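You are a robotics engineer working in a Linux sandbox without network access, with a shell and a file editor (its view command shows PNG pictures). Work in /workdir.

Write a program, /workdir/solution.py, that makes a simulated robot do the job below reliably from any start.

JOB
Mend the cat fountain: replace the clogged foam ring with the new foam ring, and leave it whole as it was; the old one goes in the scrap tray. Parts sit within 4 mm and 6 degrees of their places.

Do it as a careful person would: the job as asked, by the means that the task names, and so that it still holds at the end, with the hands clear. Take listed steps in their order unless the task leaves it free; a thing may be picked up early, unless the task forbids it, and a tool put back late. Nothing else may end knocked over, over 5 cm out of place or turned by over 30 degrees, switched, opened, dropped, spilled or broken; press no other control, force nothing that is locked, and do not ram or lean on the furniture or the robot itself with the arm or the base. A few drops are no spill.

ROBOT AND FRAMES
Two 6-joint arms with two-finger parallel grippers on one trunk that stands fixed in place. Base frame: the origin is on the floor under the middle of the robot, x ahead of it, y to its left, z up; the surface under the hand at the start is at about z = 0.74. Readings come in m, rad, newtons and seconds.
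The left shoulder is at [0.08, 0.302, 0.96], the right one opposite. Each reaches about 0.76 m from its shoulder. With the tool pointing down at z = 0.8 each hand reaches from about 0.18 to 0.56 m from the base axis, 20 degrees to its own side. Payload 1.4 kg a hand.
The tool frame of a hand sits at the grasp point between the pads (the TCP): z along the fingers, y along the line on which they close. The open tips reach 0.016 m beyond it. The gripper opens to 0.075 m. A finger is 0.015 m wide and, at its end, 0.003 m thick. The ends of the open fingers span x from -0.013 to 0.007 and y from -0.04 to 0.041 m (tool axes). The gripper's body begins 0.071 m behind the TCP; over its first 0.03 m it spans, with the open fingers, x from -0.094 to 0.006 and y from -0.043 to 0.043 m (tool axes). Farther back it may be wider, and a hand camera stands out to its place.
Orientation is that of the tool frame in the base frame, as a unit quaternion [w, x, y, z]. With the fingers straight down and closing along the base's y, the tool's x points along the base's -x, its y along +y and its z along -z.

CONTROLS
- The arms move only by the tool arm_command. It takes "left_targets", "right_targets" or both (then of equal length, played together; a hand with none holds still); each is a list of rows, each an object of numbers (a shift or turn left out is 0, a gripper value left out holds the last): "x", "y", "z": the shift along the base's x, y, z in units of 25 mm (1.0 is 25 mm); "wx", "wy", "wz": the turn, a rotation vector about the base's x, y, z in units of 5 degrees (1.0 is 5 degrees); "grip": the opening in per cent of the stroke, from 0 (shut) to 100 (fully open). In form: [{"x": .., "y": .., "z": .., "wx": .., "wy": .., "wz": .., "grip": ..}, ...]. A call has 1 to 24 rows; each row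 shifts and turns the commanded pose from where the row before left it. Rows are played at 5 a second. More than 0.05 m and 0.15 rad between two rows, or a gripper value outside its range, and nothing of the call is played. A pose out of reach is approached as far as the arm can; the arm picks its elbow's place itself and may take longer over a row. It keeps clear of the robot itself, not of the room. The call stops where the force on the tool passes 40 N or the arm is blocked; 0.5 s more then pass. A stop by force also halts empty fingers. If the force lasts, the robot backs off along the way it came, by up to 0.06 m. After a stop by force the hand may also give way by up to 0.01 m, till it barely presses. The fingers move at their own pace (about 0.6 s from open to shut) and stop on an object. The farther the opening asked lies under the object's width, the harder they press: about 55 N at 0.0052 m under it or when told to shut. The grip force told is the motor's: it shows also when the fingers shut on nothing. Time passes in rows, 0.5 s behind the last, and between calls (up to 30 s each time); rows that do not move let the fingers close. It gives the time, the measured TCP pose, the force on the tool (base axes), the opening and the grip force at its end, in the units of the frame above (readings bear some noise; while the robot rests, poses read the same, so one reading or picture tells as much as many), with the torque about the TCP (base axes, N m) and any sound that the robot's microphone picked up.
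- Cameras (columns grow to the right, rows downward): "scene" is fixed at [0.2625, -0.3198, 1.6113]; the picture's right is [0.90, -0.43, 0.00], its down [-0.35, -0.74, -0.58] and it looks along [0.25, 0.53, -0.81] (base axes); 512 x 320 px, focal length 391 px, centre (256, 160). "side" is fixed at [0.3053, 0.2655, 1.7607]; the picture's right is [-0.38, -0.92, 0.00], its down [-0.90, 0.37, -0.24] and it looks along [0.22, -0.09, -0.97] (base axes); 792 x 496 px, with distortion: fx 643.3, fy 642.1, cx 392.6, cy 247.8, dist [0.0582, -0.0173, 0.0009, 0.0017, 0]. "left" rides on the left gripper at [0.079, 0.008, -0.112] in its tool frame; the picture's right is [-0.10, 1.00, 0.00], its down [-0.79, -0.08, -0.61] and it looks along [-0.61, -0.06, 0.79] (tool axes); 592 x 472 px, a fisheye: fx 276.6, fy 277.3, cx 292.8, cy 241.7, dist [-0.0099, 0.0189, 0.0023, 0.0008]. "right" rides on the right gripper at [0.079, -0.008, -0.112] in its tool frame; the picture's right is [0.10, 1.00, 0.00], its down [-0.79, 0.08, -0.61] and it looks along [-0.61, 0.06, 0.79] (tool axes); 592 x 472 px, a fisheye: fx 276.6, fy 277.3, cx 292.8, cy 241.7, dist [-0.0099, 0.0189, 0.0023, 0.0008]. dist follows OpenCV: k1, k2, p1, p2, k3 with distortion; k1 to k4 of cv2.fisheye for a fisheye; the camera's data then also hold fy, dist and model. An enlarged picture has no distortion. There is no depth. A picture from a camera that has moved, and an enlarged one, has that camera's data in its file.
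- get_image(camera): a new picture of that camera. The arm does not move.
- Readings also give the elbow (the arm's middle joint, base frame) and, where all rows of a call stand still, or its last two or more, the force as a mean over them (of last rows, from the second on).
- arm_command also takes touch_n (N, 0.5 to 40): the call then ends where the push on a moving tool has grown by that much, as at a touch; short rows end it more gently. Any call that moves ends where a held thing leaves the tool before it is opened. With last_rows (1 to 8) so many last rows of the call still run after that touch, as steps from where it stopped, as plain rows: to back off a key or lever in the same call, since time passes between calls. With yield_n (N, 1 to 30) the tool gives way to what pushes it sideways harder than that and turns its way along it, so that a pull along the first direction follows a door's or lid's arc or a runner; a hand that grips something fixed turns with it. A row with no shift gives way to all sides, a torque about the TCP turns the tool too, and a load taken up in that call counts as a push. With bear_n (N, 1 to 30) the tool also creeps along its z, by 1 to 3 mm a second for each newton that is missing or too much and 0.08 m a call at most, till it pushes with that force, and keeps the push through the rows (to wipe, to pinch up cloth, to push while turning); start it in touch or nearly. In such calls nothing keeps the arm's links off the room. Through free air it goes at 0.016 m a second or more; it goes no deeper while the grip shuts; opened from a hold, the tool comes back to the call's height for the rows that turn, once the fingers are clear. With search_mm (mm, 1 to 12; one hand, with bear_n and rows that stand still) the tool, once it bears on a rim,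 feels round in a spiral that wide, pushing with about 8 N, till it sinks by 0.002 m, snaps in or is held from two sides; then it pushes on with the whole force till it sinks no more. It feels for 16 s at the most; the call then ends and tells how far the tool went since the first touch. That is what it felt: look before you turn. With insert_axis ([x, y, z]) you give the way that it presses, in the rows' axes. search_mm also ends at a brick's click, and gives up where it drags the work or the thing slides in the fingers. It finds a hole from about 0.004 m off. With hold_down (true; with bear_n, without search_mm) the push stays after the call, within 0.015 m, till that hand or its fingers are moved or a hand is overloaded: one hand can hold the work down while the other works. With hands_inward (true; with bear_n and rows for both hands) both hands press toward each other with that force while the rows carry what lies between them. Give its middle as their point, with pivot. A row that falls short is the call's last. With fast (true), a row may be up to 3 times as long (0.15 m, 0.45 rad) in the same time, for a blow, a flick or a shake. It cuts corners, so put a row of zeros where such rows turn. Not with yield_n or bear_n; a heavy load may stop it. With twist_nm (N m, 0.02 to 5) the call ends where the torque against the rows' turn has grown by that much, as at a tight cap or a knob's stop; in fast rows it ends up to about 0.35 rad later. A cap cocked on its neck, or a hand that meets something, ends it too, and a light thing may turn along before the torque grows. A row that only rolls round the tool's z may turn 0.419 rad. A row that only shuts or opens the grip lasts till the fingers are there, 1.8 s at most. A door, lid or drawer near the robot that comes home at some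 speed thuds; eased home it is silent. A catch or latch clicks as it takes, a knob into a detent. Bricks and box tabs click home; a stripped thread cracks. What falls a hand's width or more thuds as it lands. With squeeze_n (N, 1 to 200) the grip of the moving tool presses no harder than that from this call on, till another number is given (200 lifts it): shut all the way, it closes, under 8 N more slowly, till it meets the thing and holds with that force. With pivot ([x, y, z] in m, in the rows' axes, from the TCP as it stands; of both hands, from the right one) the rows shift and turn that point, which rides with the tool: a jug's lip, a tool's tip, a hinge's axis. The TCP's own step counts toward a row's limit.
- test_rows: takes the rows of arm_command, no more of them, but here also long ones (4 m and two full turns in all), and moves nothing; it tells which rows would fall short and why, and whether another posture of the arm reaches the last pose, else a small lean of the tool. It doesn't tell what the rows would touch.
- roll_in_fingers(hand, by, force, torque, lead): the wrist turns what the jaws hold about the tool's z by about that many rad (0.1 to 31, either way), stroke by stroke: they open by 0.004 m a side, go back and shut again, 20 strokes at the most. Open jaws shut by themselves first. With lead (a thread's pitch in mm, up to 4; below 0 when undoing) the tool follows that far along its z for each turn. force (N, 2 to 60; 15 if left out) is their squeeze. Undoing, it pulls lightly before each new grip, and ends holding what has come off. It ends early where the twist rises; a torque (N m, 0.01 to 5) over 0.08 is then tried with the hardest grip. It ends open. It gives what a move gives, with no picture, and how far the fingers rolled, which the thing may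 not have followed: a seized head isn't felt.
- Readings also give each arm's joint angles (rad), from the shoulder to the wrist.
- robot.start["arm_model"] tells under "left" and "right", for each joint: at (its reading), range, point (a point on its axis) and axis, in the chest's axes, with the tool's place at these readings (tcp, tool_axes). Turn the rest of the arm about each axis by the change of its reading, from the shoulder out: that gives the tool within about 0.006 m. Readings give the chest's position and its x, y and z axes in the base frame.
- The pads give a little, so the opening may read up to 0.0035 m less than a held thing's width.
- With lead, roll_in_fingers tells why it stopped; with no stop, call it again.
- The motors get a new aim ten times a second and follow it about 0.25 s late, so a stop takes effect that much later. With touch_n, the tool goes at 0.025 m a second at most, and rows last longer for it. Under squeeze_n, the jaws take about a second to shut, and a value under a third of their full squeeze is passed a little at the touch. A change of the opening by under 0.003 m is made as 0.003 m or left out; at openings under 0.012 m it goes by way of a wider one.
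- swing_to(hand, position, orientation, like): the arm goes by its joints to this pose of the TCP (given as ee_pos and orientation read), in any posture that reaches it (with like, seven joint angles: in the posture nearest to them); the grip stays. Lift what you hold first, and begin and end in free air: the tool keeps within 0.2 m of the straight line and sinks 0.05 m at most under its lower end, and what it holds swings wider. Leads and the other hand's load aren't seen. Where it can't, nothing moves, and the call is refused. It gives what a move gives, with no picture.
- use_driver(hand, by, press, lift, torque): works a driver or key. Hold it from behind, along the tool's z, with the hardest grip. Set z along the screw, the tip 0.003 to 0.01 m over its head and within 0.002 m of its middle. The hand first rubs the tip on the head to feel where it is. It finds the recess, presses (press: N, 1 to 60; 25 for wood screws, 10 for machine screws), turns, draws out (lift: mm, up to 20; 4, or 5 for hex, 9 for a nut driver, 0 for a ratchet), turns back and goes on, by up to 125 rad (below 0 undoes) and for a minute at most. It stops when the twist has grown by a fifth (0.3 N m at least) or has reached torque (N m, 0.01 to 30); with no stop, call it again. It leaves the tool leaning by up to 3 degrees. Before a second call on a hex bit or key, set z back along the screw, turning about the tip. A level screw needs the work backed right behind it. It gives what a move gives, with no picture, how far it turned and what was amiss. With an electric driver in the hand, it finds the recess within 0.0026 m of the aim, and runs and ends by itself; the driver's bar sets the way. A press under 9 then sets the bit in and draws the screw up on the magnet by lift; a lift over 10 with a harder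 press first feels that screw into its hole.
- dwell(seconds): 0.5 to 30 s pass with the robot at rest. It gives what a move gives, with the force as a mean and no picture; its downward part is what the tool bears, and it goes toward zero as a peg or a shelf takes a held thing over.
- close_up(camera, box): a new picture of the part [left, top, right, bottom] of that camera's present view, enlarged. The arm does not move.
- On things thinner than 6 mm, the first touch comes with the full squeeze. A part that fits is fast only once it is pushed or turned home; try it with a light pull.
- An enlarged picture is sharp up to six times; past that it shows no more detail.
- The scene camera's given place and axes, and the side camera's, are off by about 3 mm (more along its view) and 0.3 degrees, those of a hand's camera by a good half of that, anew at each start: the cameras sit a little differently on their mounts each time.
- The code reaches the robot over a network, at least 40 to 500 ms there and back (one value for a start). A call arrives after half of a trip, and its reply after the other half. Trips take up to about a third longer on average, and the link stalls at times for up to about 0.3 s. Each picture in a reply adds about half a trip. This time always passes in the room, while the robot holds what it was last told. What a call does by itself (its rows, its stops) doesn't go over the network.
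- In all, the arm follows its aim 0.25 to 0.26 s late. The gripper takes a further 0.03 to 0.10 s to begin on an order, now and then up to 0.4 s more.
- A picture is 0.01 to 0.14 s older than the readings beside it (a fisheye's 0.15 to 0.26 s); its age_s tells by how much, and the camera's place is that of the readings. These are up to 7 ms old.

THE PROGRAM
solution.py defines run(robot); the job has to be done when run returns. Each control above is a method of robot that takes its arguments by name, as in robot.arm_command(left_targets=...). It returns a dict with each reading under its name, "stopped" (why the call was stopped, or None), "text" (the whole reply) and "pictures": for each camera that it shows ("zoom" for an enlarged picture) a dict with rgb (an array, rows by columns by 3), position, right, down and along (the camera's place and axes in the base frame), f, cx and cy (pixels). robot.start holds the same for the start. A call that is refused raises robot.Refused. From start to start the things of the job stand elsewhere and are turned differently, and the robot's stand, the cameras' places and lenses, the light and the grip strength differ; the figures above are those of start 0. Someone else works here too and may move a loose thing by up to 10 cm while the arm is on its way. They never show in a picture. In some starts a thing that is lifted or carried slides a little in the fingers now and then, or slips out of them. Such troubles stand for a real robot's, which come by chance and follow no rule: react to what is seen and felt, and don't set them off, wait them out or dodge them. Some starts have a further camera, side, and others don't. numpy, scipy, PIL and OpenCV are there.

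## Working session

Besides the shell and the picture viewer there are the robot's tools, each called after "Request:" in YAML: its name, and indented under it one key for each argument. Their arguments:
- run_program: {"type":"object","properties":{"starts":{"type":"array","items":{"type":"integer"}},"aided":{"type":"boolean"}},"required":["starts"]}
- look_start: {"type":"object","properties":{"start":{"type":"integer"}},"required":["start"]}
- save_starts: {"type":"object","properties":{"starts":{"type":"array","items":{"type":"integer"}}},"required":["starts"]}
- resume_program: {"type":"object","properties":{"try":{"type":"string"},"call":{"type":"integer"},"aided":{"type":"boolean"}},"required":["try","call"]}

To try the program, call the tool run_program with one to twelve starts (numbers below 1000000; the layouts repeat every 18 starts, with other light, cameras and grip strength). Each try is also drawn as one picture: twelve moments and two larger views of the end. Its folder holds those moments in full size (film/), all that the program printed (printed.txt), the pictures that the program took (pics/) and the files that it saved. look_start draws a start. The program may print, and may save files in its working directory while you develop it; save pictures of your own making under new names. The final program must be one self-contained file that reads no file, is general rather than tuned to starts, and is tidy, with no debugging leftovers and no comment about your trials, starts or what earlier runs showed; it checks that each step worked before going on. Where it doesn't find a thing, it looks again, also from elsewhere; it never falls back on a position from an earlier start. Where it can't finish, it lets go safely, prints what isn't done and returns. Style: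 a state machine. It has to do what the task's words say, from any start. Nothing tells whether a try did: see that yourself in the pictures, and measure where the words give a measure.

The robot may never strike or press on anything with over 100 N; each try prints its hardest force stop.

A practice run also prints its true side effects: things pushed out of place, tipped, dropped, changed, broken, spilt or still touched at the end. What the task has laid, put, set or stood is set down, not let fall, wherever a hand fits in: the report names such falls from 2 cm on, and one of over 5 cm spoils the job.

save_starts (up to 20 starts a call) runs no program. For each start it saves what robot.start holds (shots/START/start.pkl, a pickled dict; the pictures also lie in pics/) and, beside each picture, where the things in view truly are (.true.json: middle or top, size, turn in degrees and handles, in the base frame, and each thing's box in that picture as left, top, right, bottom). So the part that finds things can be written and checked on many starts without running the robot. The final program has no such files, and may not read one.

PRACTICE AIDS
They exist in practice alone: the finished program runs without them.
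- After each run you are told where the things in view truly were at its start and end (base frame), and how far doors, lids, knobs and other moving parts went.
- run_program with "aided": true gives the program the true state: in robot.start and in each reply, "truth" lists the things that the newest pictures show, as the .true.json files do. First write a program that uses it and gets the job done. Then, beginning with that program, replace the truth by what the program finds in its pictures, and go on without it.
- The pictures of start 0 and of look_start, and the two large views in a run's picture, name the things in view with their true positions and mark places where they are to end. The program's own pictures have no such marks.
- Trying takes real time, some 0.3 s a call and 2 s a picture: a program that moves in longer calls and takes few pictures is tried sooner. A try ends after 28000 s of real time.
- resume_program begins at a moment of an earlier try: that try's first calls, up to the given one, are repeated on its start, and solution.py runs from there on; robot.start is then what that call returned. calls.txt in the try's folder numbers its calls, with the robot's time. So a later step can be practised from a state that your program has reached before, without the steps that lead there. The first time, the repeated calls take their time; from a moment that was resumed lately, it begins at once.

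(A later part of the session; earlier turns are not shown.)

Request:
run_program:
  starts: [218,219,220,221,222,223]

```text
start 218: the program ran to its end; ended at 443 s after 443 calls; force stops 0; side effects: none; picture: runs/056_start218/film.png
truly, at the start (base frame, m): cat fountain bowl middle [0.39, 0.286, 0.789], turned -46.0 degrees; new foam ring middle [0.588, 0.2, 0.754], turned -70.0 degrees; fountain top middle [0.39, 0.286, 0.812], turned -46.0 degrees; daisy spout middle [0.39, 0.286, 0.839], turned -46.0 degrees; scrap top [0.525, -0.01, 0.744], turned -90.0 degrees; label middle [0.479, -0.2, 0.815], turned -90.0 degrees; scrap tray middle [0.525, -0.01, 0.752], turned -90.0 degrees; label feeder middle [0.516, -0.2, 0.777], turned -90.0 degrees
truly, at the end (base frame, m): cat fountain bowl middle [0.39, 0.286, 0.789], turned -46.0 degrees; new foam ring middle [0.39, 0.287, 0.76], turned -62.0 degrees; fountain top middle [0.39, 0.287, 0.812], turned -47.0 degrees; daisy spout middle [0.39, 0.286, 0.839], turned -45.0 degrees; clogged foam ring middle [0.533, -0.017, 0.758], turned -78.0 degrees; scrap top [0.526, -0.011, 0.744], turned -90.0 degrees; mailer left front ear middle [0.343, -0.437, 0.741], turned to -0.0 degrees (shut 90.0, open 0.0); mailer left inner wall middle [0.44, -0.346, 0.741], turned to 0.0 degrees (shut 90.0, open 0.0); mailer left wall top middle [0.44, -0.385, 0.741], turned to -0.0 degrees (shut 90.0, open 0.0); mailer front wall middle [0.342, -0.56, 0.741], turned to 0.0 degrees (shut 90.0, open 0.0); mailer left outer wall middle [0.44, -0.425, 0.741], turned to 0.0 degrees (shut 90.0, open 0.0); label middle [0.479, -0.2, 0.815], turned -90.0 degrees; mailer middle [0.44, -0.56, 0.741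], turned -90.0 degrees; label feeder middle [0.516, -0.2, 0.777], turned -90.0 degrees; mailer left back ear middle [0.537, -0.437, 0.741], turned to 0.0 degrees (shut 90.0, open 0.0); mailer right front ear middle [0.343, -0.683, 0.741], turned to -0.0 degrees (shut 90.0, open 0.0)
truly, parts that move: mailer left front ear turns from 90 (shut) to 0 (open) degrees: -0 at the start, -0 to -0 on the way, -0 at the end; mailer left wall top turns from 90 (shut) to 0 (open) degrees: -0 at the start, -0 to -0 on the way, -0 at the end; mailer left inner wall turns from 90 (shut) to 0 (open) degrees: 0 at the start, 0 to 0 on the way, 0 at the end; mailer front wall turns from 90 (shut) to 0 (open) degrees: 0 at the start, 0 to 0 on the way, 0 at the end; mailer left outer wall turns from 90 (shut) to 0 (open) degrees: 0 at the start, 0 to 0 on the way, 0 at the end; mailer left back ear turns from 90 (shut) to 0 (open) degrees: 0 at the start, 0 to 0 on the way, 0 at the end; mailer right front ear turns from 90 (shut) to 0 (open) degrees: -0 at the start, -0 to -0 on the way, -0 at the end; mailer right outer wall turns from 90 (shut) to 0 (open) degrees: 0 at the start, 0 to 0 on the way, 0 at the end
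The fountain is mended and the clogged ring is in the scrap tray.

start 219: the program ran to its end; ended at 655 s after 477 calls; force stops 0; side effects: none; picture: runs/056_start219/film.png
truly, at the start (base frame, m): cat fountain bowl middle [0.432, 0.141, 0.789], turned -41.0 degrees; new foam ring middle [0.553, -0.089, 0.754], turned -134.0 degrees; fountain top middle [0.432, 0.141, 0.812], turned -41.0 degrees; daisy spout middle [0.432, 0.141, 0.839], turned -41.0 degrees; scrap top [0.696, -0.025, 0.744], turned -45.0 degrees; rain roof middle [0.074, 0.513, 0.758], turned 45.0 degrees; leaflet middle [0.713, 0.36, 0.873], turned -30.0 degrees
truly, at the end (base frame, m): cat fountain bowl middle [0.432, 0.141, 0.789], turned -41.0 degrees; new foam ring middle [0.432, 0.141, 0.76], turned -132.0 degrees; fountain top middle [0.431, 0.14, 0.812], turned -40.0 degrees; daisy spout middle [0.432, 0.141, 0.839], turned -41.0 degrees; clogged foam ring middle [0.673, -0.038, 0.758], turned -66.0 degrees; scrap top [0.696, -0.025, 0.744], turned -45.0 degrees; rain roof middle [0.074, 0.513, 0.758], turned 45.0 degrees; seed tube middle [0.127, 0.643, 0.79], turned 45.0 degrees
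truly, parts that move: mailer left inner wall turns from 90 (shut) to 0 (open) degrees: 0 at the start, 0 to 0 on the way, 0 at the end; mailer left wall top turns from 90 (shut) to 0 (open) degrees: -0 at the start, -0 to -0 on the way, -0 at the end; mailer left outer wall turns from 90 (shut) to 0 (open) degrees: 0 at the start, 0 to 0 on the way, 0 at the end; mailer left back ear turns from 90 (shut) to 0 (open) degrees: 0 at the start, 0 to 0 on the way, 0 at the end
The fountain is mended and the clogged ring is in the scrap tray.

start 220: the program ran to its end; ended at 654 s after 490 calls; force stops 0; side effects: none; picture: runs/056_start220/film.png
truly, at the start (base frame, m): cat fountain bowl middle [0.544, 0.243, 0.789], turned -103.0 degrees; new foam ring middle [0.44, -0.009, 0.754], turned 20.0 degrees; fountain top middle [0.544, 0.243, 0.812], turned -103.0 degrees; daisy spout middle [0.544, 0.243, 0.839], turned -103.0 degrees; scrap top [0.625, 0.033, 0.744], turned 92.0 degrees; scrap tray middle [0.625, 0.033, 0.752], turned 92.0 degrees; label middle [0.579, -0.3, 0.815], turned -90.0 degrees
truly, at the end (base frame, m): cat fountain bowl middle [0.543, 0.243, 0.789], turned -103.0 degrees; new foam ring middle [0.544, 0.243, 0.76], turned 51.0 degrees; fountain top middle [0.543, 0.242, 0.812], turned -103.0 degrees; daisy spout middle [0.543, 0.243, 0.839], turned -103.0 degrees; clogged foam ring middle [0.628, 0.032, 0.758], turned -121.0 degrees; scrap top [0.625, 0.033, 0.744], turned 92.0 degrees; mailer left front ear middle [0.443, -0.537, 0.741], turned to -0.0 degrees (shut 90.0, open 0.0); label middle [0.579, -0.3, 0.815], turned -90.0 degrees; mailer left inner wall middle [0.54, -0.446, 0.741], turned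 to 0.0 degrees (shut 90.0, open 0.0); mailer left wall top middle [0.54, -0.485, 0.741], turned to -0.0 degrees (shut 90.0, open 0.0); mailer left outer wall middle [0.54, -0.525, 0.741], turned to 0.0 degrees (shut 90.0, open 0.0); mailer front wall middle [0.442, -0.66, 0.741], turned to 0.0 degrees (shut 90.0, open 0.0); label feeder middle [0.616, -0.3, 0.777], turned -90.0 degrees
truly, parts that move: mailer left front ear turns from 90 (shut) to 0 (open) degrees: -0 at the start, -0 to -0 on the way, -0 at the end; mailer left inner wall turns from 90 (shut) to 0 (open) degrees: 0 at the start, 0 to 0 on the way, 0 at the end; mailer left wall top turns from 90 (shut) to 0 (open) degrees: -0 at the start, -0 to -0 on the way, -0 at the end; mailer left outer wall turns from 90 (shut) to 0 (open) degrees: 0 at the start, 0 to 0 on the way, 0 at the end; mailer front wall turns from 90 (shut) to 0 (open) degrees: 0 at the start, 0 to 0 on the way, 0 at the end; mailer right front ear turns from 90 (shut) to 0 (open) degrees: -0 at the start, -0 to -0 on the way, -0 at the end; mailer left back ear turns from 90 (shut) to 0 (open) degrees: 0 at the start, 0 to 0 on the way, 0 at the end
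The fountain is mended and the clogged ring is in the scrap tray.

start 221: the program ran to its end; ended at 500 s after 447 calls; force stops 0; side effects: none; picture: runs/056_start221/film.png
truly, at the start (base frame, m): cat fountain bowl middle [0.447, 0.286, 0.789], turned -108.0 degrees; new foam ring middle [0.338, -0.045, 0.754], turned 28.0 degrees; fountain top middle [0.447, 0.286, 0.812], turned -108.0 degrees; daisy spout middle [0.447, 0.286, 0.839], turned -108.0 degrees; scrap top [0.463, -0.03, 0.744], turned 88.0 degrees; label middle [0.479, -0.3, 0.815], turned -90.0 degrees; label feeder middle [0.516, -0.3, 0.777], turned -90.0 degrees; mailer left inner wall middle [0.44, -0.446, 0.741], turned to 0.0 degrees (shut 90.0, open 0.0); mailer left wall top middle [0.44, -0.485, 0.741], turned to -0.0 degrees (shut 90.0, open 0.0); mailer left outer wall middle [0.44, -0.525, 0.741], turned to 0.0 degrees (shut 90.0, open 0.0); mailer left front ear middle [0.343, -0.537, 0.741], turned to -0.0 degrees (shut 90.0, open 0.0); mailer left back ear middle [0.537, -0.537, 0.741], turned to 0.0 degrees (shut 90.0, open 0.0); scrap tray middle [0.463, -0.03, 0.752], turned 88.0 degrees; mailer left lid wing middle [0.635, -0.546, 0.741], turned to 0.0 degrees (shut 90.0, open 0.0); mailer middle [0.44, -0.66, 0.741], turned -90.0 degrees; mailer front wall middle [0.342, -0.66, 0.741], turned to 0.0 degrees (shut 90.0, open 0.0)
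truly, at the end (base frame, m): cat fountain bowl middle [0.448, 0.287, 0.789], turned -108.0 degrees; new foam ring middle [0.45, 0.287, 0.76], turned 74.0 degrees; fountain top middle [0.449, 0.287, 0.812], turned -109.0 degrees; daisy spout middle [0.448, 0.287, 0.839], turned -108.0 degrees; clogged foam ring middle [0.47, -0.036, 0.758], turned -146.0 degrees; scrap top [0.464, -0.031, 0.744], turned 88.0 degrees; label middle [0.479, -0.3, 0.815], turned -90.0 degrees; mailer left front ear middle [0.343, -0.537, 0.741], turned to -0.0 degrees (shut 90.0, open 0.0); mailer left inner wall middle [0.44, -0.446, 0.741], turned to 0.0 degrees (shut 90.0, open 0.0); mailer left wall top middle [0.44, -0.485, 0.741], turned to -0.0 degrees (shut 90.0, open 0.0); label feeder middle [0.516, -0.3, 0.777], turned -90.0 degrees; mailer left outer wall middle [0.44, -0.525, 0.741], turned to 0.0 degrees (shut 90.0, open 0.0); mailer front wall middle [0.342, -0.66, 0.741], turned to 0.0 degrees (shut 90.0, open 0.0); mailer left back ear middle [0.537, -0.537, 0.741], turned to 0.0 degrees (shut 90.0, open 0.0); mailer middle [0.44, -0.66, 0.741], turned -90.0 degrees
truly, parts that move: mailer left inner wall turns from 90 (shut) to 0 (open) degrees: 0 at the start, 0 to 0 on the way, 0 at the end; mailer left wall top turns from 90 (shut) to 0 (open) degrees: -0 at the start, -0 to -0 on the way, -0 at the end; mailer left outer wall turns from 90 (shut) to 0 (open) degrees: 0 at the start, 0 to 0 on the way, 0 at the end; mailer left front ear turns from 90 (shut) to 0 (open) degrees: -0 at the start, -0 to -0 on the way, -0 at the end; mailer left back ear turns from 90 (shut) to 0 (open) degrees: 0 at the start, 0 to 0 on the way, 0 at the end; mailer left lid wing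 turns from 90 (shut) to 0 (open) degrees: 0 at the start, 0 to 0 on the way, 0 at the end; mailer front wall turns from 90 (shut) to 0 (open) degrees: 0 at the start, 0 to 0 on the way, 0 at the end; mailer back wall turns from 90 (shut) to 0 (open) degrees: -0 at the start, -0 to -0 on the way, -0 at the end
The fountain is mended and the clogged ring is in the scrap tray.

start 222: the program ran to its end; ended at 754 s after 526 calls; force stops 0; side effects: none; picture: runs/056_start222/film.png
truly, at the start (base frame, m): cat fountain bowl middle [0.48, 0.386, 0.789], turned -94.0 degrees; new foam ring middle [0.39, 0.134, 0.754], turned 37.0 degrees; fountain top middle [0.48, 0.386, 0.812], turned -94.0 degrees; daisy spout middle [0.48, 0.386, 0.839], turned -94.0 degrees; scrap top [0.475, -0.01, 0.744], turned -90.0 degrees; label middle [0.429, -0.2, 0.815], turned -90.0 degrees; mailer left inner wall middle [0.39, -0.346, 0.741], turned to 0.0 degrees (shut 90.0, open 0.0); label feeder middle [0.466, -0.2, 0.777], turned -90.0 degrees; mailer left wall top middle [0.39, -0.385, 0.741], turned to -0.0 degrees (shut 90.0, open 0.0); mailer left outer wall middle [0.39, -0.425, 0.741], turned to 0.0 degrees (shut 90.0, open 0.0); mailer left back ear middle [0.487, -0.437, 0.741], turned to 0.0 degrees (shut 90.0, open 0.0); mailer left front ear middle [0.293, -0.437, 0.741], turned to -0.0 degrees (shut 90.0, open 0.0); mailer left lid wing middle [0.585, -0.446, 0.741], turned to 0.0 degrees (shut 90.0, open 0.0); mailer middle [0.39, -0.56, 0.741], turned -90.0 degrees; mailer back wall middle [0.488, -0.56, 0.741], turned to -0.0 degrees (shut 90.0, open 0.0); mailer front wall middle [0.292, -0.56, 0.741], turned to 0.0 degrees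 (shut 90.0, open 0.0)
truly, at the end (base frame, m): cat fountain bowl middle [0.48, 0.387, 0.789], turned -94.0 degrees; new foam ring middle [0.481, 0.387, 0.76], turned 76.0 degrees; carbon filter middle [0.481, 0.387, 0.787], turned -94.0 degrees; fountain top middle [0.48, 0.387, 0.812], turned -94.0 degrees; daisy spout middle [0.48, 0.387, 0.839], turned -93.0 degrees; clogged foam ring middle [0.48, -0.016, 0.758], turned -143.0 degrees; scrap top [0.475, -0.01, 0.744], turned -90.0 degrees; mailer left front ear middle [0.293, -0.437, 0.741], turned to -0.0 degrees (shut 90.0, open 0.0); mailer left inner wall middle [0.39, -0.346, 0.741], turned to 0.0 degrees (shut 90.0, open 0.0); mailer left wall top middle [0.39, -0.385, 0.741], turned to -0.0 degrees (shut 90.0, open 0.0); mailer left outer wall middle [0.39, -0.425, 0.741], turned to 0.0 degrees (shut 90.0, open 0.0); label middle [0.429, -0.2, 0.815], turned -90.0 degrees; mailer front wall middle [0.292, -0.56, 0.741], turned to 0.0 degrees (shut 90.0, open 0.0); mailer middle [0.39, -0.56, 0.741], turned -90.0 degrees; label feeder middle [0.466, -0.2, 0.777], turned -90.0 degrees; mailer left back ear middle [0.487, -0.437, 0.741], turned to 0.0 degrees (shut 90.0, open 0.0)
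truly, parts that move: mailer left inner wall turns from 90 (shut) to 0 (open) degrees: 0 at the start, 0 to 0 on the way, 0 at the end; mailer left wall top turns from 90 (shut) to 0 (open) degrees: -0 at the start, -0 to -0 on the way, -0 at the end; mailer left outer wall turns from 90 (shut) to 0 (open) degrees: 0 at the start, 0 to 0 on the way, 0 at the end; mailer left back ear turns from 90 (shut) to 0 (open) degrees: 0 at the start, 0 to 0 on the way, 0 at the end; mailer left front ear turns from 90 (shut) to 0 (open) degrees: -0 at the start, -0 to -0 on the way, -0 at the end; mailer left lid wing turns from 90 (shut) to 0 (open) degrees: 0 at the start, 0 to 0 on the way, 0 at the end; mailer back wall turns from 90 (shut) to 0 (open) degrees: -0 at the start, -0 to -0 on the way, -0 at the end; mailer front wall turns from 90 (shut) to 0 (open) degrees: 0 at the start, 0 to 0 on the way, 0 at the end
The fountain is mended and the clogged ring is in the scrap tray.

start 223: the program ran to its end; ended at 528 s after 486 calls; force stops 0; side effects: none; picture: runs/056_start223/film.png
truly, at the start (base frame, m): cat fountain bowl middle [0.562, 0.282, 0.789], turned -112.0 degrees; new foam ring middle [0.444, -0.021, 0.754], turned -119.0 degrees; fountain top middle [0.562, 0.282, 0.812], turned -112.0 degrees; daisy spout middle [0.562, 0.282, 0.839], turned -112.0 degrees; scrap top [0.575, -0.01, 0.744], turned -90.0 degrees; label middle [0.529, -0.2, 0.815], turned -90.0 degrees; scrap tray middle [0.575, -0.01, 0.752], turned -90.0 degrees; label feeder middle [0.566, -0.2, 0.777], turned -90.0 degrees
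truly, at the end (base frame, m): cat fountain bowl middle [0.562, 0.283, 0.789], turned -112.0 degrees; carbon filter middle [0.563, 0.282, 0.787], turned -111.0 degrees; fountain top middle [0.561, 0.283, 0.812], turned -111.0 degrees; daisy spout middle [0.562, 0.283, 0.839], turned -112.0 degrees; clogged foam ring middle [0.574, -0.011, 0.758], turned -141.0 degrees; scrap top [0.575, -0.01, 0.744], turned -90.0 degrees; mailer left front ear middle [0.393, -0.437, 0.741], turned to -0.0 degrees (shut 90.0, open 0.0); mailer left inner wall middle [0.49, -0.346, 0.741], turned to 0.0 degrees (shut 90.0, open 0.0); mailer left wall top middle [0.49, -0.385, 0.741], turned to -0.0 degrees (shut 90.0, open 0.0); mailer front wall middle [0.392, -0.56, 0.741], turned to 0.0 degrees (shut 90.0, open 0.0); mailer left outer wall middle [0.49, -0.425, 0.741], turned to 0.0 degrees (shut 90.0, open 0.0); label middle [0.529, -0.2, 0.815], turned -90.0 degrees; mailer middle [0.49, -0.56, 0.741], turned -90.0 degrees; label feeder middle [0.566, -0.2, 0.777], turned -90.0 degrees; mailer left back ear middle [0.587, -0.437, 0.741], turned to 0.0 degrees (shut 90.0, open 0.0); mailer right front ear middle [0.393, -0.683, 0.741], turned to -0.0 degrees (shut 90.0, open 0.0)
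truly, parts that move: mailer left front ear turns from 90 (shut) to 0 (open) degrees: -0 at the start, -0 to -0 on the way, -0 at the end; mailer left inner wall turns from 90 (shut) to 0 (open) degrees: 0 at the start, 0 to 0 on the way, 0 at the end; mailer front wall turns from 90 (shut) to 0 (open) degrees: 0 at the start, 0 to 0 on the way, 0 at the end; mailer left wall top turns from 90 (shut) to 0 (open) degrees: -0 at the start, -0 to -0 on the way, -0 at the end; mailer left outer wall turns from 90 (shut) to 0 (open) degrees: 0 at the start, 0 to 0 on the way, 0 at the end; mailer right front ear turns from 90 (shut) to 0 (open) degrees: -0 at the start, -0 to -0 on the way, -0 at the end; mailer left back ear turns from 90 (shut) to 0 (open) degrees: 0 at the start, 0 to 0 on the way, 0 at the end; mailer right outer wall turns from 90 (shut) to 0 (open) degrees: 0 at the start, 0 to 0 on the way, 0 at the end
The fountain is mended and the clogged ring is in the scrap tray.
```

```bash
cd /workdir; cat dev/sheet.py dev/sheet2.py
```

```text
exec(open('/workdir/dev/lib.py').read())
import json,os,re
for d in sorted(glob.glob('/workdir/runs/04[89]_*')) if len(sys.argv)<2 else [rundir(r) for r in sys.argv[1:]]:
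    calls=[l.split() for l in open(d+'/calls.txt')]
    P=sorted(glob.glob(d+'/pics/*.png')); wide=[int(os.path.basename(p)[:3]) for p in P if p.endswith('_right.png')]
    print(d[-3:],'dwell',[c[0] for c in calls if c[-1]=='dwell'],'searches',[n for n in wide if n>40])
exec(open('/workdir/dev/lib.py').read())
import os,json
def zooms(d): return [(int(os.path.basename(p)[:3]),p) for p in sorted(glob.glob(d+'/pics/*_zoom.png'))]
def lab(p,t,s=236):
    im=cv2.resize(cv2.imread(p),(s,s),interpolation=cv2.INTER_AREA); cv2.putText(im,t,(3,14),0,.5,(0,0,255),1); return im
dirs=[rundir(r) for r in sys.argv[2:]]
ims=[]
for d in dirs:
    Z=zooms(d)
    if sys.argv[1]=='seats':
        S=[]
        for n,p in Z:
            h=cv2.cvtColor(cv2.resize(cv2.imread(p),(100,100)),cv2.COLOR_BGR2HSV).astype(int)
            blue=((h[...,0]>90)&(h[...,0]<115)&(h[...,1]>50)); c=h[30:75,25:75]
            S.append((blue.mean(),((c[...,0]>17)&(c[...,0]<35)&(c[...,1]>150)).mean()))
        # seated looks come alone, after a long run of moves, and before the hand leaves for the next part
        ring=[i for i,(b,y) in enumerate(S) if b>.09 and y>.02 and Z[i][0]-Z[i-1][0]>15][-1]
        filt=[i for i,(b,y) in enumerate(S) if i>ring and b>.06 and Z[i][0]-Z[i-1][0]>15 and Z[i+1][0]-Z[i][0]>2][0]
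        ims+=[lab(Z[i][1],'%s #%d'%(d[-3:],Z[i][0])) for i in (ring,filt,len(Z)-1)]
    else:
        P=sorted(glob.glob(d+'/pics/*_right.png'))
        for n in [int(os.path.basename(p)[:3]) for p in P if int(os.path.basename(p)[:3])>40]:
            i=[k for k,(m,_) in enumerate(Z) if m>n][0]
            ims+=[lab(Z[k][1],'%s #%d'%(d[-3:],Z[k][0])) for k in (i-1,i)]
grid(ims,6)
```

Request:
run_program:
  starts: [224,225,226,227,228,229]

```text
start 224: the program ran to its end; ended at 519 s after 507 calls; force stops 0; side effects: none; picture: runs/057_start224/film.png
truly, at the start (base frame, m): cat fountain bowl middle [0.489, 0.157, 0.789], turned -108.0 degrees; new foam ring middle [0.504, -0.068, 0.754], turned 58.0 degrees; fountain top middle [0.489, 0.157, 0.812], turned -108.0 degrees; daisy spout middle [0.489, 0.157, 0.839], turned -108.0 degrees; scrap top [0.697, -0.025, 0.744], turned -45.0 degrees; leaflet middle [0.679, 0.348, 0.873], turned -53.0 degrees; rain roof middle [0.074, 0.513, 0.758], turned 45.0 degrees
truly, at the end (base frame, m): cat fountain bowl middle [0.489, 0.157, 0.789], turned -108.0 degrees; new foam ring middle [0.49, 0.157, 0.76], turned 78.0 degrees; fountain top middle [0.489, 0.156, 0.812], turned -108.0 degrees; daisy spout middle [0.489, 0.157, 0.839], turned -107.0 degrees; clogged foam ring middle [0.669, -0.033, 0.758], turned -150.0 degrees; scrap top [0.694, -0.024, 0.744], turned -45.0 degrees; rain roof middle [0.074, 0.513, 0.758], turned 45.0 degrees; seed tube middle [0.127, 0.643, 0.79], turned 45.0 degrees
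truly, parts that move: mailer left inner wall turns from 90 (shut) to 0 (open) degrees: 0 at the start, 0 to 0 on the way, 0 at the end; mailer left wall top turns from 90 (shut) to 0 (open) degrees: -0 at the start, -0 to -0 on the way, -0 at the end; mailer left outer wall turns from 90 (shut) to 0 (open) degrees: 0 at the start, 0 to 0 on the way, 0 at the end; mailer left back ear turns from 90 (shut) to 0 (open) degrees: 0 at the start, 0 to 0 on the way, 0 at the end
The fountain is mended and the clogged ring is in the scrap tray.

start 225: the program ran to its end; ended at 506 s after 472 calls; force stops 0; side effects: none; picture: runs/057_start225/film.png
truly, at the start (base frame, m): cat fountain bowl middle [0.553, 0.237, 0.789], turned -32.0 degrees; new foam ring middle [0.388, -0.01, 0.754], turned -23.0 degrees; fountain top middle [0.553, 0.237, 0.812], turned -32.0 degrees; daisy spout middle [0.553, 0.237, 0.839], turned -32.0 degrees; scrap top [0.525, -0.01, 0.744], turned -90.0 degrees; label middle [0.479, -0.2, 0.815], turned -90.0 degrees; scrap tray middle [0.525, -0.01, 0.752], turned -90.0 degrees; label feeder middle [0.516, -0.2, 0.777], turned -90.0 degrees; mailer left inner wall middle [0.44, -0.346, 0.741], turned to 0.0 degrees (shut 90.0, open 0.0)
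truly, at the end (base frame, m): cat fountain bowl middle [0.553, 0.237, 0.789], turned -32.0 degrees; new foam ring middle [0.554, 0.237, 0.76], turned 9.0 degrees; fountain top middle [0.553, 0.238, 0.812], turned -32.0 degrees; daisy spout middle [0.553, 0.237, 0.839], turned -33.0 degrees; clogged foam ring middle [0.528, -0.012, 0.758], turned -59.0 degrees; scrap top [0.525, -0.01, 0.744], turned -90.0 degrees; mailer left front ear middle [0.343, -0.437, 0.741], turned to -0.0 degrees (shut 90.0, open 0.0); mailer left inner wall middle [0.44, -0.346, 0.741], turned to 0.0 degrees (shut 90.0, open 0.0); mailer left wall top middle [0.44, -0.385, 0.741], turned to -0.0 degrees (shut 90.0, open 0.0); mailer left outer wall middle [0.44, -0.425, 0.741], turned to 0.0 degrees (shut 90.0, open 0.0); label middle [0.479, -0.2, 0.815], turned -90.0 degrees; mailer front wall middle [0.342, -0.56, 0.741], turned to 0.0 degrees (shut 90.0, open 0.0); label feeder middle [0.516, -0.2, 0.777], turned -90.0 degrees; mailer middle [0.44, -0.56, 0.741], turned -90.0 degrees; mailer left back ear middle [0.537, -0.437, 0.741], turned to 0.0 degrees (shut 90.0, open 0.0); mailer right front ear middle [0.343, -0.683, 0.741], turned to -0.0 degrees (shut 90.0, open 0.0)
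truly, parts that move: mailer left inner wall turns from 90 (shut) to 0 (open) degrees: 0 at the start, 0 to 0 on the way, 0 at the end; mailer left front ear turns from 90 (shut) to 0 (open) degrees: -0 at the start, -0 to -0 on the way, -0 at the end; mailer left wall top turns from 90 (shut) to 0 (open) degrees: -0 at the start, -0 to -0 on the way, -0 at the end; mailer left outer wall turns from 90 (shut) to 0 (open) degrees: 0 at the start, 0 to 0 on the way, 0 at the end; mailer front wall turns from 90 (shut) to 0 (open) degrees: 0 at the start, 0 to 0 on the way, 0 at the end; mailer left back ear turns from 90 (shut) to 0 (open) degrees: 0 at the start, 0 to 0 on the way, 0 at the end; mailer right front ear turns from 90 (shut) to 0 (open) degrees: -0 at the start, -0 to -0 on the way, -0 at the end; mailer right outer wall turns from 90 (shut) to 0 (open) degrees: 0 at the start, 0 to 0 on the way, 0 at the end
The fountain is mended and the clogged ring is in the scrap tray.

start 226: the program ran to its end; ended at 473 s after 508 calls; force stops 0; side effects: none; picture: runs/057_start226/film.png
truly, at the start (base frame, m): cat fountain bowl middle [0.537, 0.163, 0.789], turned -65.0 degrees; new foam ring middle [0.431, -0.03, 0.754], turned 63.0 degrees; fountain top middle [0.537, 0.163, 0.812], turned -65.0 degrees; daisy spout middle [0.537, 0.163, 0.839], turned -65.0 degrees; scrap top [0.525, -0.16, 0.744], turned -90.0 degrees; scrap tray middle [0.525, -0.16, 0.752], turned -90.0 degrees; eye nut middle [0.356, 0.74, 0.761], turned 0.0 degrees; label middle [0.479, -0.35, 0.815], turned -90.0 degrees; rain roof middle [0.465, 0.66, 0.758], turned 0.0 degrees; label feeder middle [0.516, -0.35, 0.777], turned -90.0 degrees
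truly, at the end (base frame, m): cat fountain bowl middle [0.535, 0.164, 0.789], turned -65.0 degrees; new foam ring middle [0.535, 0.164, 0.76], turned 90.0 degrees; carbon filter middle [0.535, 0.165, 0.787], turned -64.0 degrees; fountain top middle [0.534, 0.163, 0.812], turned -65.0 degrees; daisy spout middle [0.535, 0.164, 0.839], turned -65.0 degrees; clogged foam ring middle [0.512, -0.143, 0.758], turned -94.0 degrees; scrap top [0.525, -0.155, 0.744], turned -90.0 degrees; label middle [0.479, -0.35, 0.815], turned -90.0 degrees; mailer left inner wall middle [0.44, -0.496, 0.741], turned to 0.0 degrees (shut 90.0, open 0.0); label feeder middle [0.516, -0.35, 0.777], turned -90.0 degrees; mailer left front ear middle [0.343, -0.587, 0.741], turned to -0.0 degrees (shut 90.0, open 0.0); mailer left wall top middle [0.44, -0.535, 0.741], turned to -0.0 degrees (shut 90.0, open 0.0); mailer left outer wall middle [0.44, -0.575, 0.741], turned to 0.0 degrees (shut 90.0, open 0.0); scrap tray middle [0.525, -0.155, 0.752], turned -90.0 degrees
truly, parts that move: mailer left front ear turns from 90 (shut) to 0 (open) degrees: -0 at the start, -0 to -0 on the way, -0 at the end; mailer left inner wall turns from 90 (shut) to 0 (open) degrees: 0 at the start, 0 to 0 on the way, 0 at the end; mailer left wall top turns from 90 (shut) to 0 (open) degrees: -0 at the start, -0 to -0 on the way, -0 at the end; mailer left outer wall turns from 90 (shut) to 0 (open) degrees: 0 at the start, 0 to 0 on the way, 0 at the end; mailer front wall turns from 90 (shut) to 0 (open) degrees: 0 at the start, 0 to 0 on the way, 0 at the end; mailer left back ear turns from 90 (shut) to 0 (open) degrees: 0 at the start, 0 to 0 on the way, 0 at the end; mailer right front ear turns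 from 90 (shut) to 0 (open) degrees: -0 at the start, -0 to -0 on the way, -0 at the end; mailer back wall turns from 90 (shut) to 0 (open) degrees: -0 at the start, -0 to -0 on the way, -0 at the end
The fountain is mended and the clogged ring is in the scrap tray.

start 227: the program ran to its end; ended at 559 s after 537 calls; force stops 0; side effects: none; picture: runs/057_start227/film.png
truly, at the start (base frame, m): cat fountain bowl middle [0.536, 0.091, 0.789], turned -91.0 degrees; new foam ring middle [0.374, -0.009, 0.754], turned -155.0 degrees; fountain top middle [0.536, 0.091, 0.812], turned -91.0 degrees; daisy spout middle [0.536, 0.091, 0.839], turned -91.0 degrees; scrap top [0.575, -0.11, 0.744], turned -90.0 degrees; label middle [0.529, -0.3, 0.815], turned -90.0 degrees; scrap tray middle [0.575, -0.11, 0.752], turned -90.0 degrees; label feeder middle [0.566, -0.3, 0.777], turned -90.0 degrees
truly, at the end (base frame, m): cat fountain bowl middle [0.535, 0.091, 0.789], turned -91.0 degrees; new foam ring middle [0.536, 0.092, 0.76], turned -130.0 degrees; carbon filter middle [0.536, 0.091, 0.787], turned -89.0 degrees; fountain top middle [0.536, 0.091, 0.812], turned -91.0 degrees; daisy spout middle [0.535, 0.091, 0.839], turned -91.0 degrees; clogged foam ring middle [0.558, -0.099, 0.758], turned -120.0 degrees; scrap top [0.575, -0.11, 0.744], turned -90.0 degrees; mailer left front ear middle [0.393, -0.537, 0.741], turned to -0.0 degrees (shut 90.0, open 0.0); label middle [0.529, -0.3, 0.815], turned -90.0 degrees; mailer left inner wall middle [0.49, -0.446, 0.741], turned to 0.0 degrees (shut 90.0, open 0.0); mailer left wall top middle [0.49, -0.485, 0.741], turned to -0.0 degrees (shut 90.0, open 0.0); mailer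 left outer wall middle [0.49, -0.525, 0.741], turned to 0.0 degrees (shut 90.0, open 0.0); label feeder middle [0.566, -0.3, 0.777], turned -90.0 degrees; mailer front wall middle [0.392, -0.66, 0.741], turned to 0.0 degrees (shut 90.0, open 0.0)
truly, parts that move: mailer left front ear turns from 90 (shut) to 0 (open) degrees: -0 at the start, -0 to -0 on the way, -0 at the end; mailer left inner wall turns from 90 (shut) to 0 (open) degrees: 0 at the start, 0 to 0 on the way, 0 at the end; mailer left wall top turns from 90 (shut) to 0 (open) degrees: -0 at the start, -0 to -0 on the way, -0 at the end; mailer left outer wall turns from 90 (shut) to 0 (open) degrees: 0 at the start, 0 to 0 on the way, 0 at the end; mailer front wall turns from 90 (shut) to 0 (open) degrees: 0 at the start, 0 to 0 on the way, 0 at the end; mailer right front ear turns from 90 (shut) to 0 (open) degrees: -0 at the start, -0 to -0 on the way, -0 at the end; mailer left back ear turns from 90 (shut) to 0 (open) degrees: 0 at the start, 0 to 0 on the way, 0 at the end
The fountain is mended and the clogged ring is in the scrap tray.

start 228: the program ran to its end; ended at 718 s after 507 calls; force stops 0; side effects: none; picture: runs/057_start228/film.png
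truly, at the start (base frame, m): cat fountain bowl middle [0.469, 0.206, 0.789], turned -107.0 degrees; new foam ring middle [0.399, -0.014, 0.754], turned -69.0 degrees; fountain top middle [0.469, 0.206, 0.812], turned -107.0 degrees; daisy spout middle [0.469, 0.206, 0.839], turned -107.0 degrees; scrap top [0.697, -0.025, 0.744], turned -45.0 degrees; rain roof middle [0.074, 0.513, 0.758], turned 45.0 degrees
truly, at the end (base frame, m): cat fountain bowl middle [0.469, 0.206, 0.789], turned -107.0 degrees; new foam ring middle [0.47, 0.206, 0.76], turned -39.0 degrees; fountain top middle [0.47, 0.205, 0.812], turned -107.0 degrees; daisy spout middle [0.469, 0.206, 0.839], turned -107.0 degrees; clogged foam ring middle [0.667, -0.031, 0.758], turned -142.0 degrees; scrap top [0.694, -0.022, 0.744], turned -46.0 degrees; rain roof middle [0.074, 0.513, 0.758], turned 45.0 degrees; seed tube middle [0.127, 0.643, 0.79], turned 45.0 degrees; eye nut middle [-0.06, 0.492, 0.761], turned 45.0 degrees
truly, parts that move: mailer left inner wall turns from 90 (shut) to 0 (open) degrees: 0 at the start, 0 to 0 on the way, 0 at the end; mailer left wall top turns from 90 (shut) to 0 (open) degrees: -0 at the start, -0 to -0 on the way, -0 at the end; mailer left outer wall turns from 90 (shut) to 0 (open) degrees: 0 at the start, 0 to 0 on the way, 0 at the end
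The fountain is mended and the clogged ring is in the scrap tray.

start 229: the program ran to its end; ended at 828 s after 722 calls; force stops 0; side effects: none; picture: runs/057_start229/film.png
truly, at the start (base frame, m): cat fountain bowl middle [0.432, 0.09, 0.789], turned -92.0 degrees; new foam ring middle [0.543, -0.111, 0.754], turned -109.0 degrees; fountain top middle [0.432, 0.09, 0.812], turned -92.0 degrees; daisy spout middle [0.432, 0.09, 0.839], turned -92.0 degrees; scrap top [0.697, -0.025, 0.744], turned -45.0 degrees; leaflet middle [0.621, 0.356, 0.873], turned -59.0 degrees
truly, at the end (base frame, m): cat fountain bowl middle [0.431, 0.09, 0.789], turned -92.0 degrees; fountain top middle [0.431, 0.089, 0.812], turned -92.0 degrees; daisy spout middle [0.431, 0.09, 0.839], turned -137.0 degrees; clogged foam ring middle [0.667, -0.035, 0.758], turned -43.0 degrees; scrap top [0.695, -0.024, 0.744], turned -45.0 degrees; seed tube middle [0.127, 0.643, 0.79], turned 45.0 degrees; leaflet middle [0.621, 0.356, 0.873], turned -59.0 degrees
truly, parts that move: mailer left inner wall turns from 90 (shut) to 0 (open) degrees: 0 at the start, 0 to 0 on the way, 0 at the end; mailer left wall top turns from 90 (shut) to 0 (open) degrees: -0 at the start, -0 to -0 on the way, -0 at the end; mailer left outer wall turns from 90 (shut) to 0 (open) degrees: 0 at the start, 0 to 0 on the way, 0 at the end; mailer left back ear turns from 90 (shut) to 0 (open) degrees: 0 at the start, 0 to 0 on the way, 0 at the end
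The fountain is mended and the clogged ring is in the scrap tray.
```

```bash
cd /workdir; cd dev; python3 sheet.py $(for s in 212 213 214 215 216 217; do echo 55:$s; done) $(for s in 218 219 220 221 222 223; do echo 56:$s; done) $(for s in 224 225 226 227 228 229; do echo 57:$s; done)
```

```text
212 dwell [] searches []
213 dwell [] searches []
214 dwell ['105'] searches [130]
215 dwell ['441'] searches []
216 dwell [] searches []
217 dwell ['395'] searches [456]
218 dwell [] searches []
219 dwell [] searches []
220 dwell ['115'] searches [143]
221 dwell [] searches []
222 dwell ['107', '321'] searches [134, 369]
223 dwell ['345'] searches [386]
224 dwell [] searches []
225 dwell [] searches []
226 dwell [] searches [267]
227 dwell ['295'] searches [330]
228 dwell [] searches []
229 dwell ['415', '470'] searches [475, 515, 617]
```

```bash
cd /workdir; cd dev; python3 sheet2.py seats $(for s in 212 213 214 215 216 217; do echo 55:$s; done) $(for s in 218 219 220 221; do echo 56:$s; done) && cp ../pics/a.png ../pics/seats1.png; python3 sheet2.py seats 56:222 56:223 $(for s in 224 225 226 227 228 229; do echo 57:$s; done) && cp ../pics/a.png ../pics/seats2.png; python3 sheet2.py slips 55:214 55:217 56:220 56:222 56:223 57:226 57:227 57:229 && cp ../pics/a.png ../pics/slips.png
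```

```text
(no output)
```

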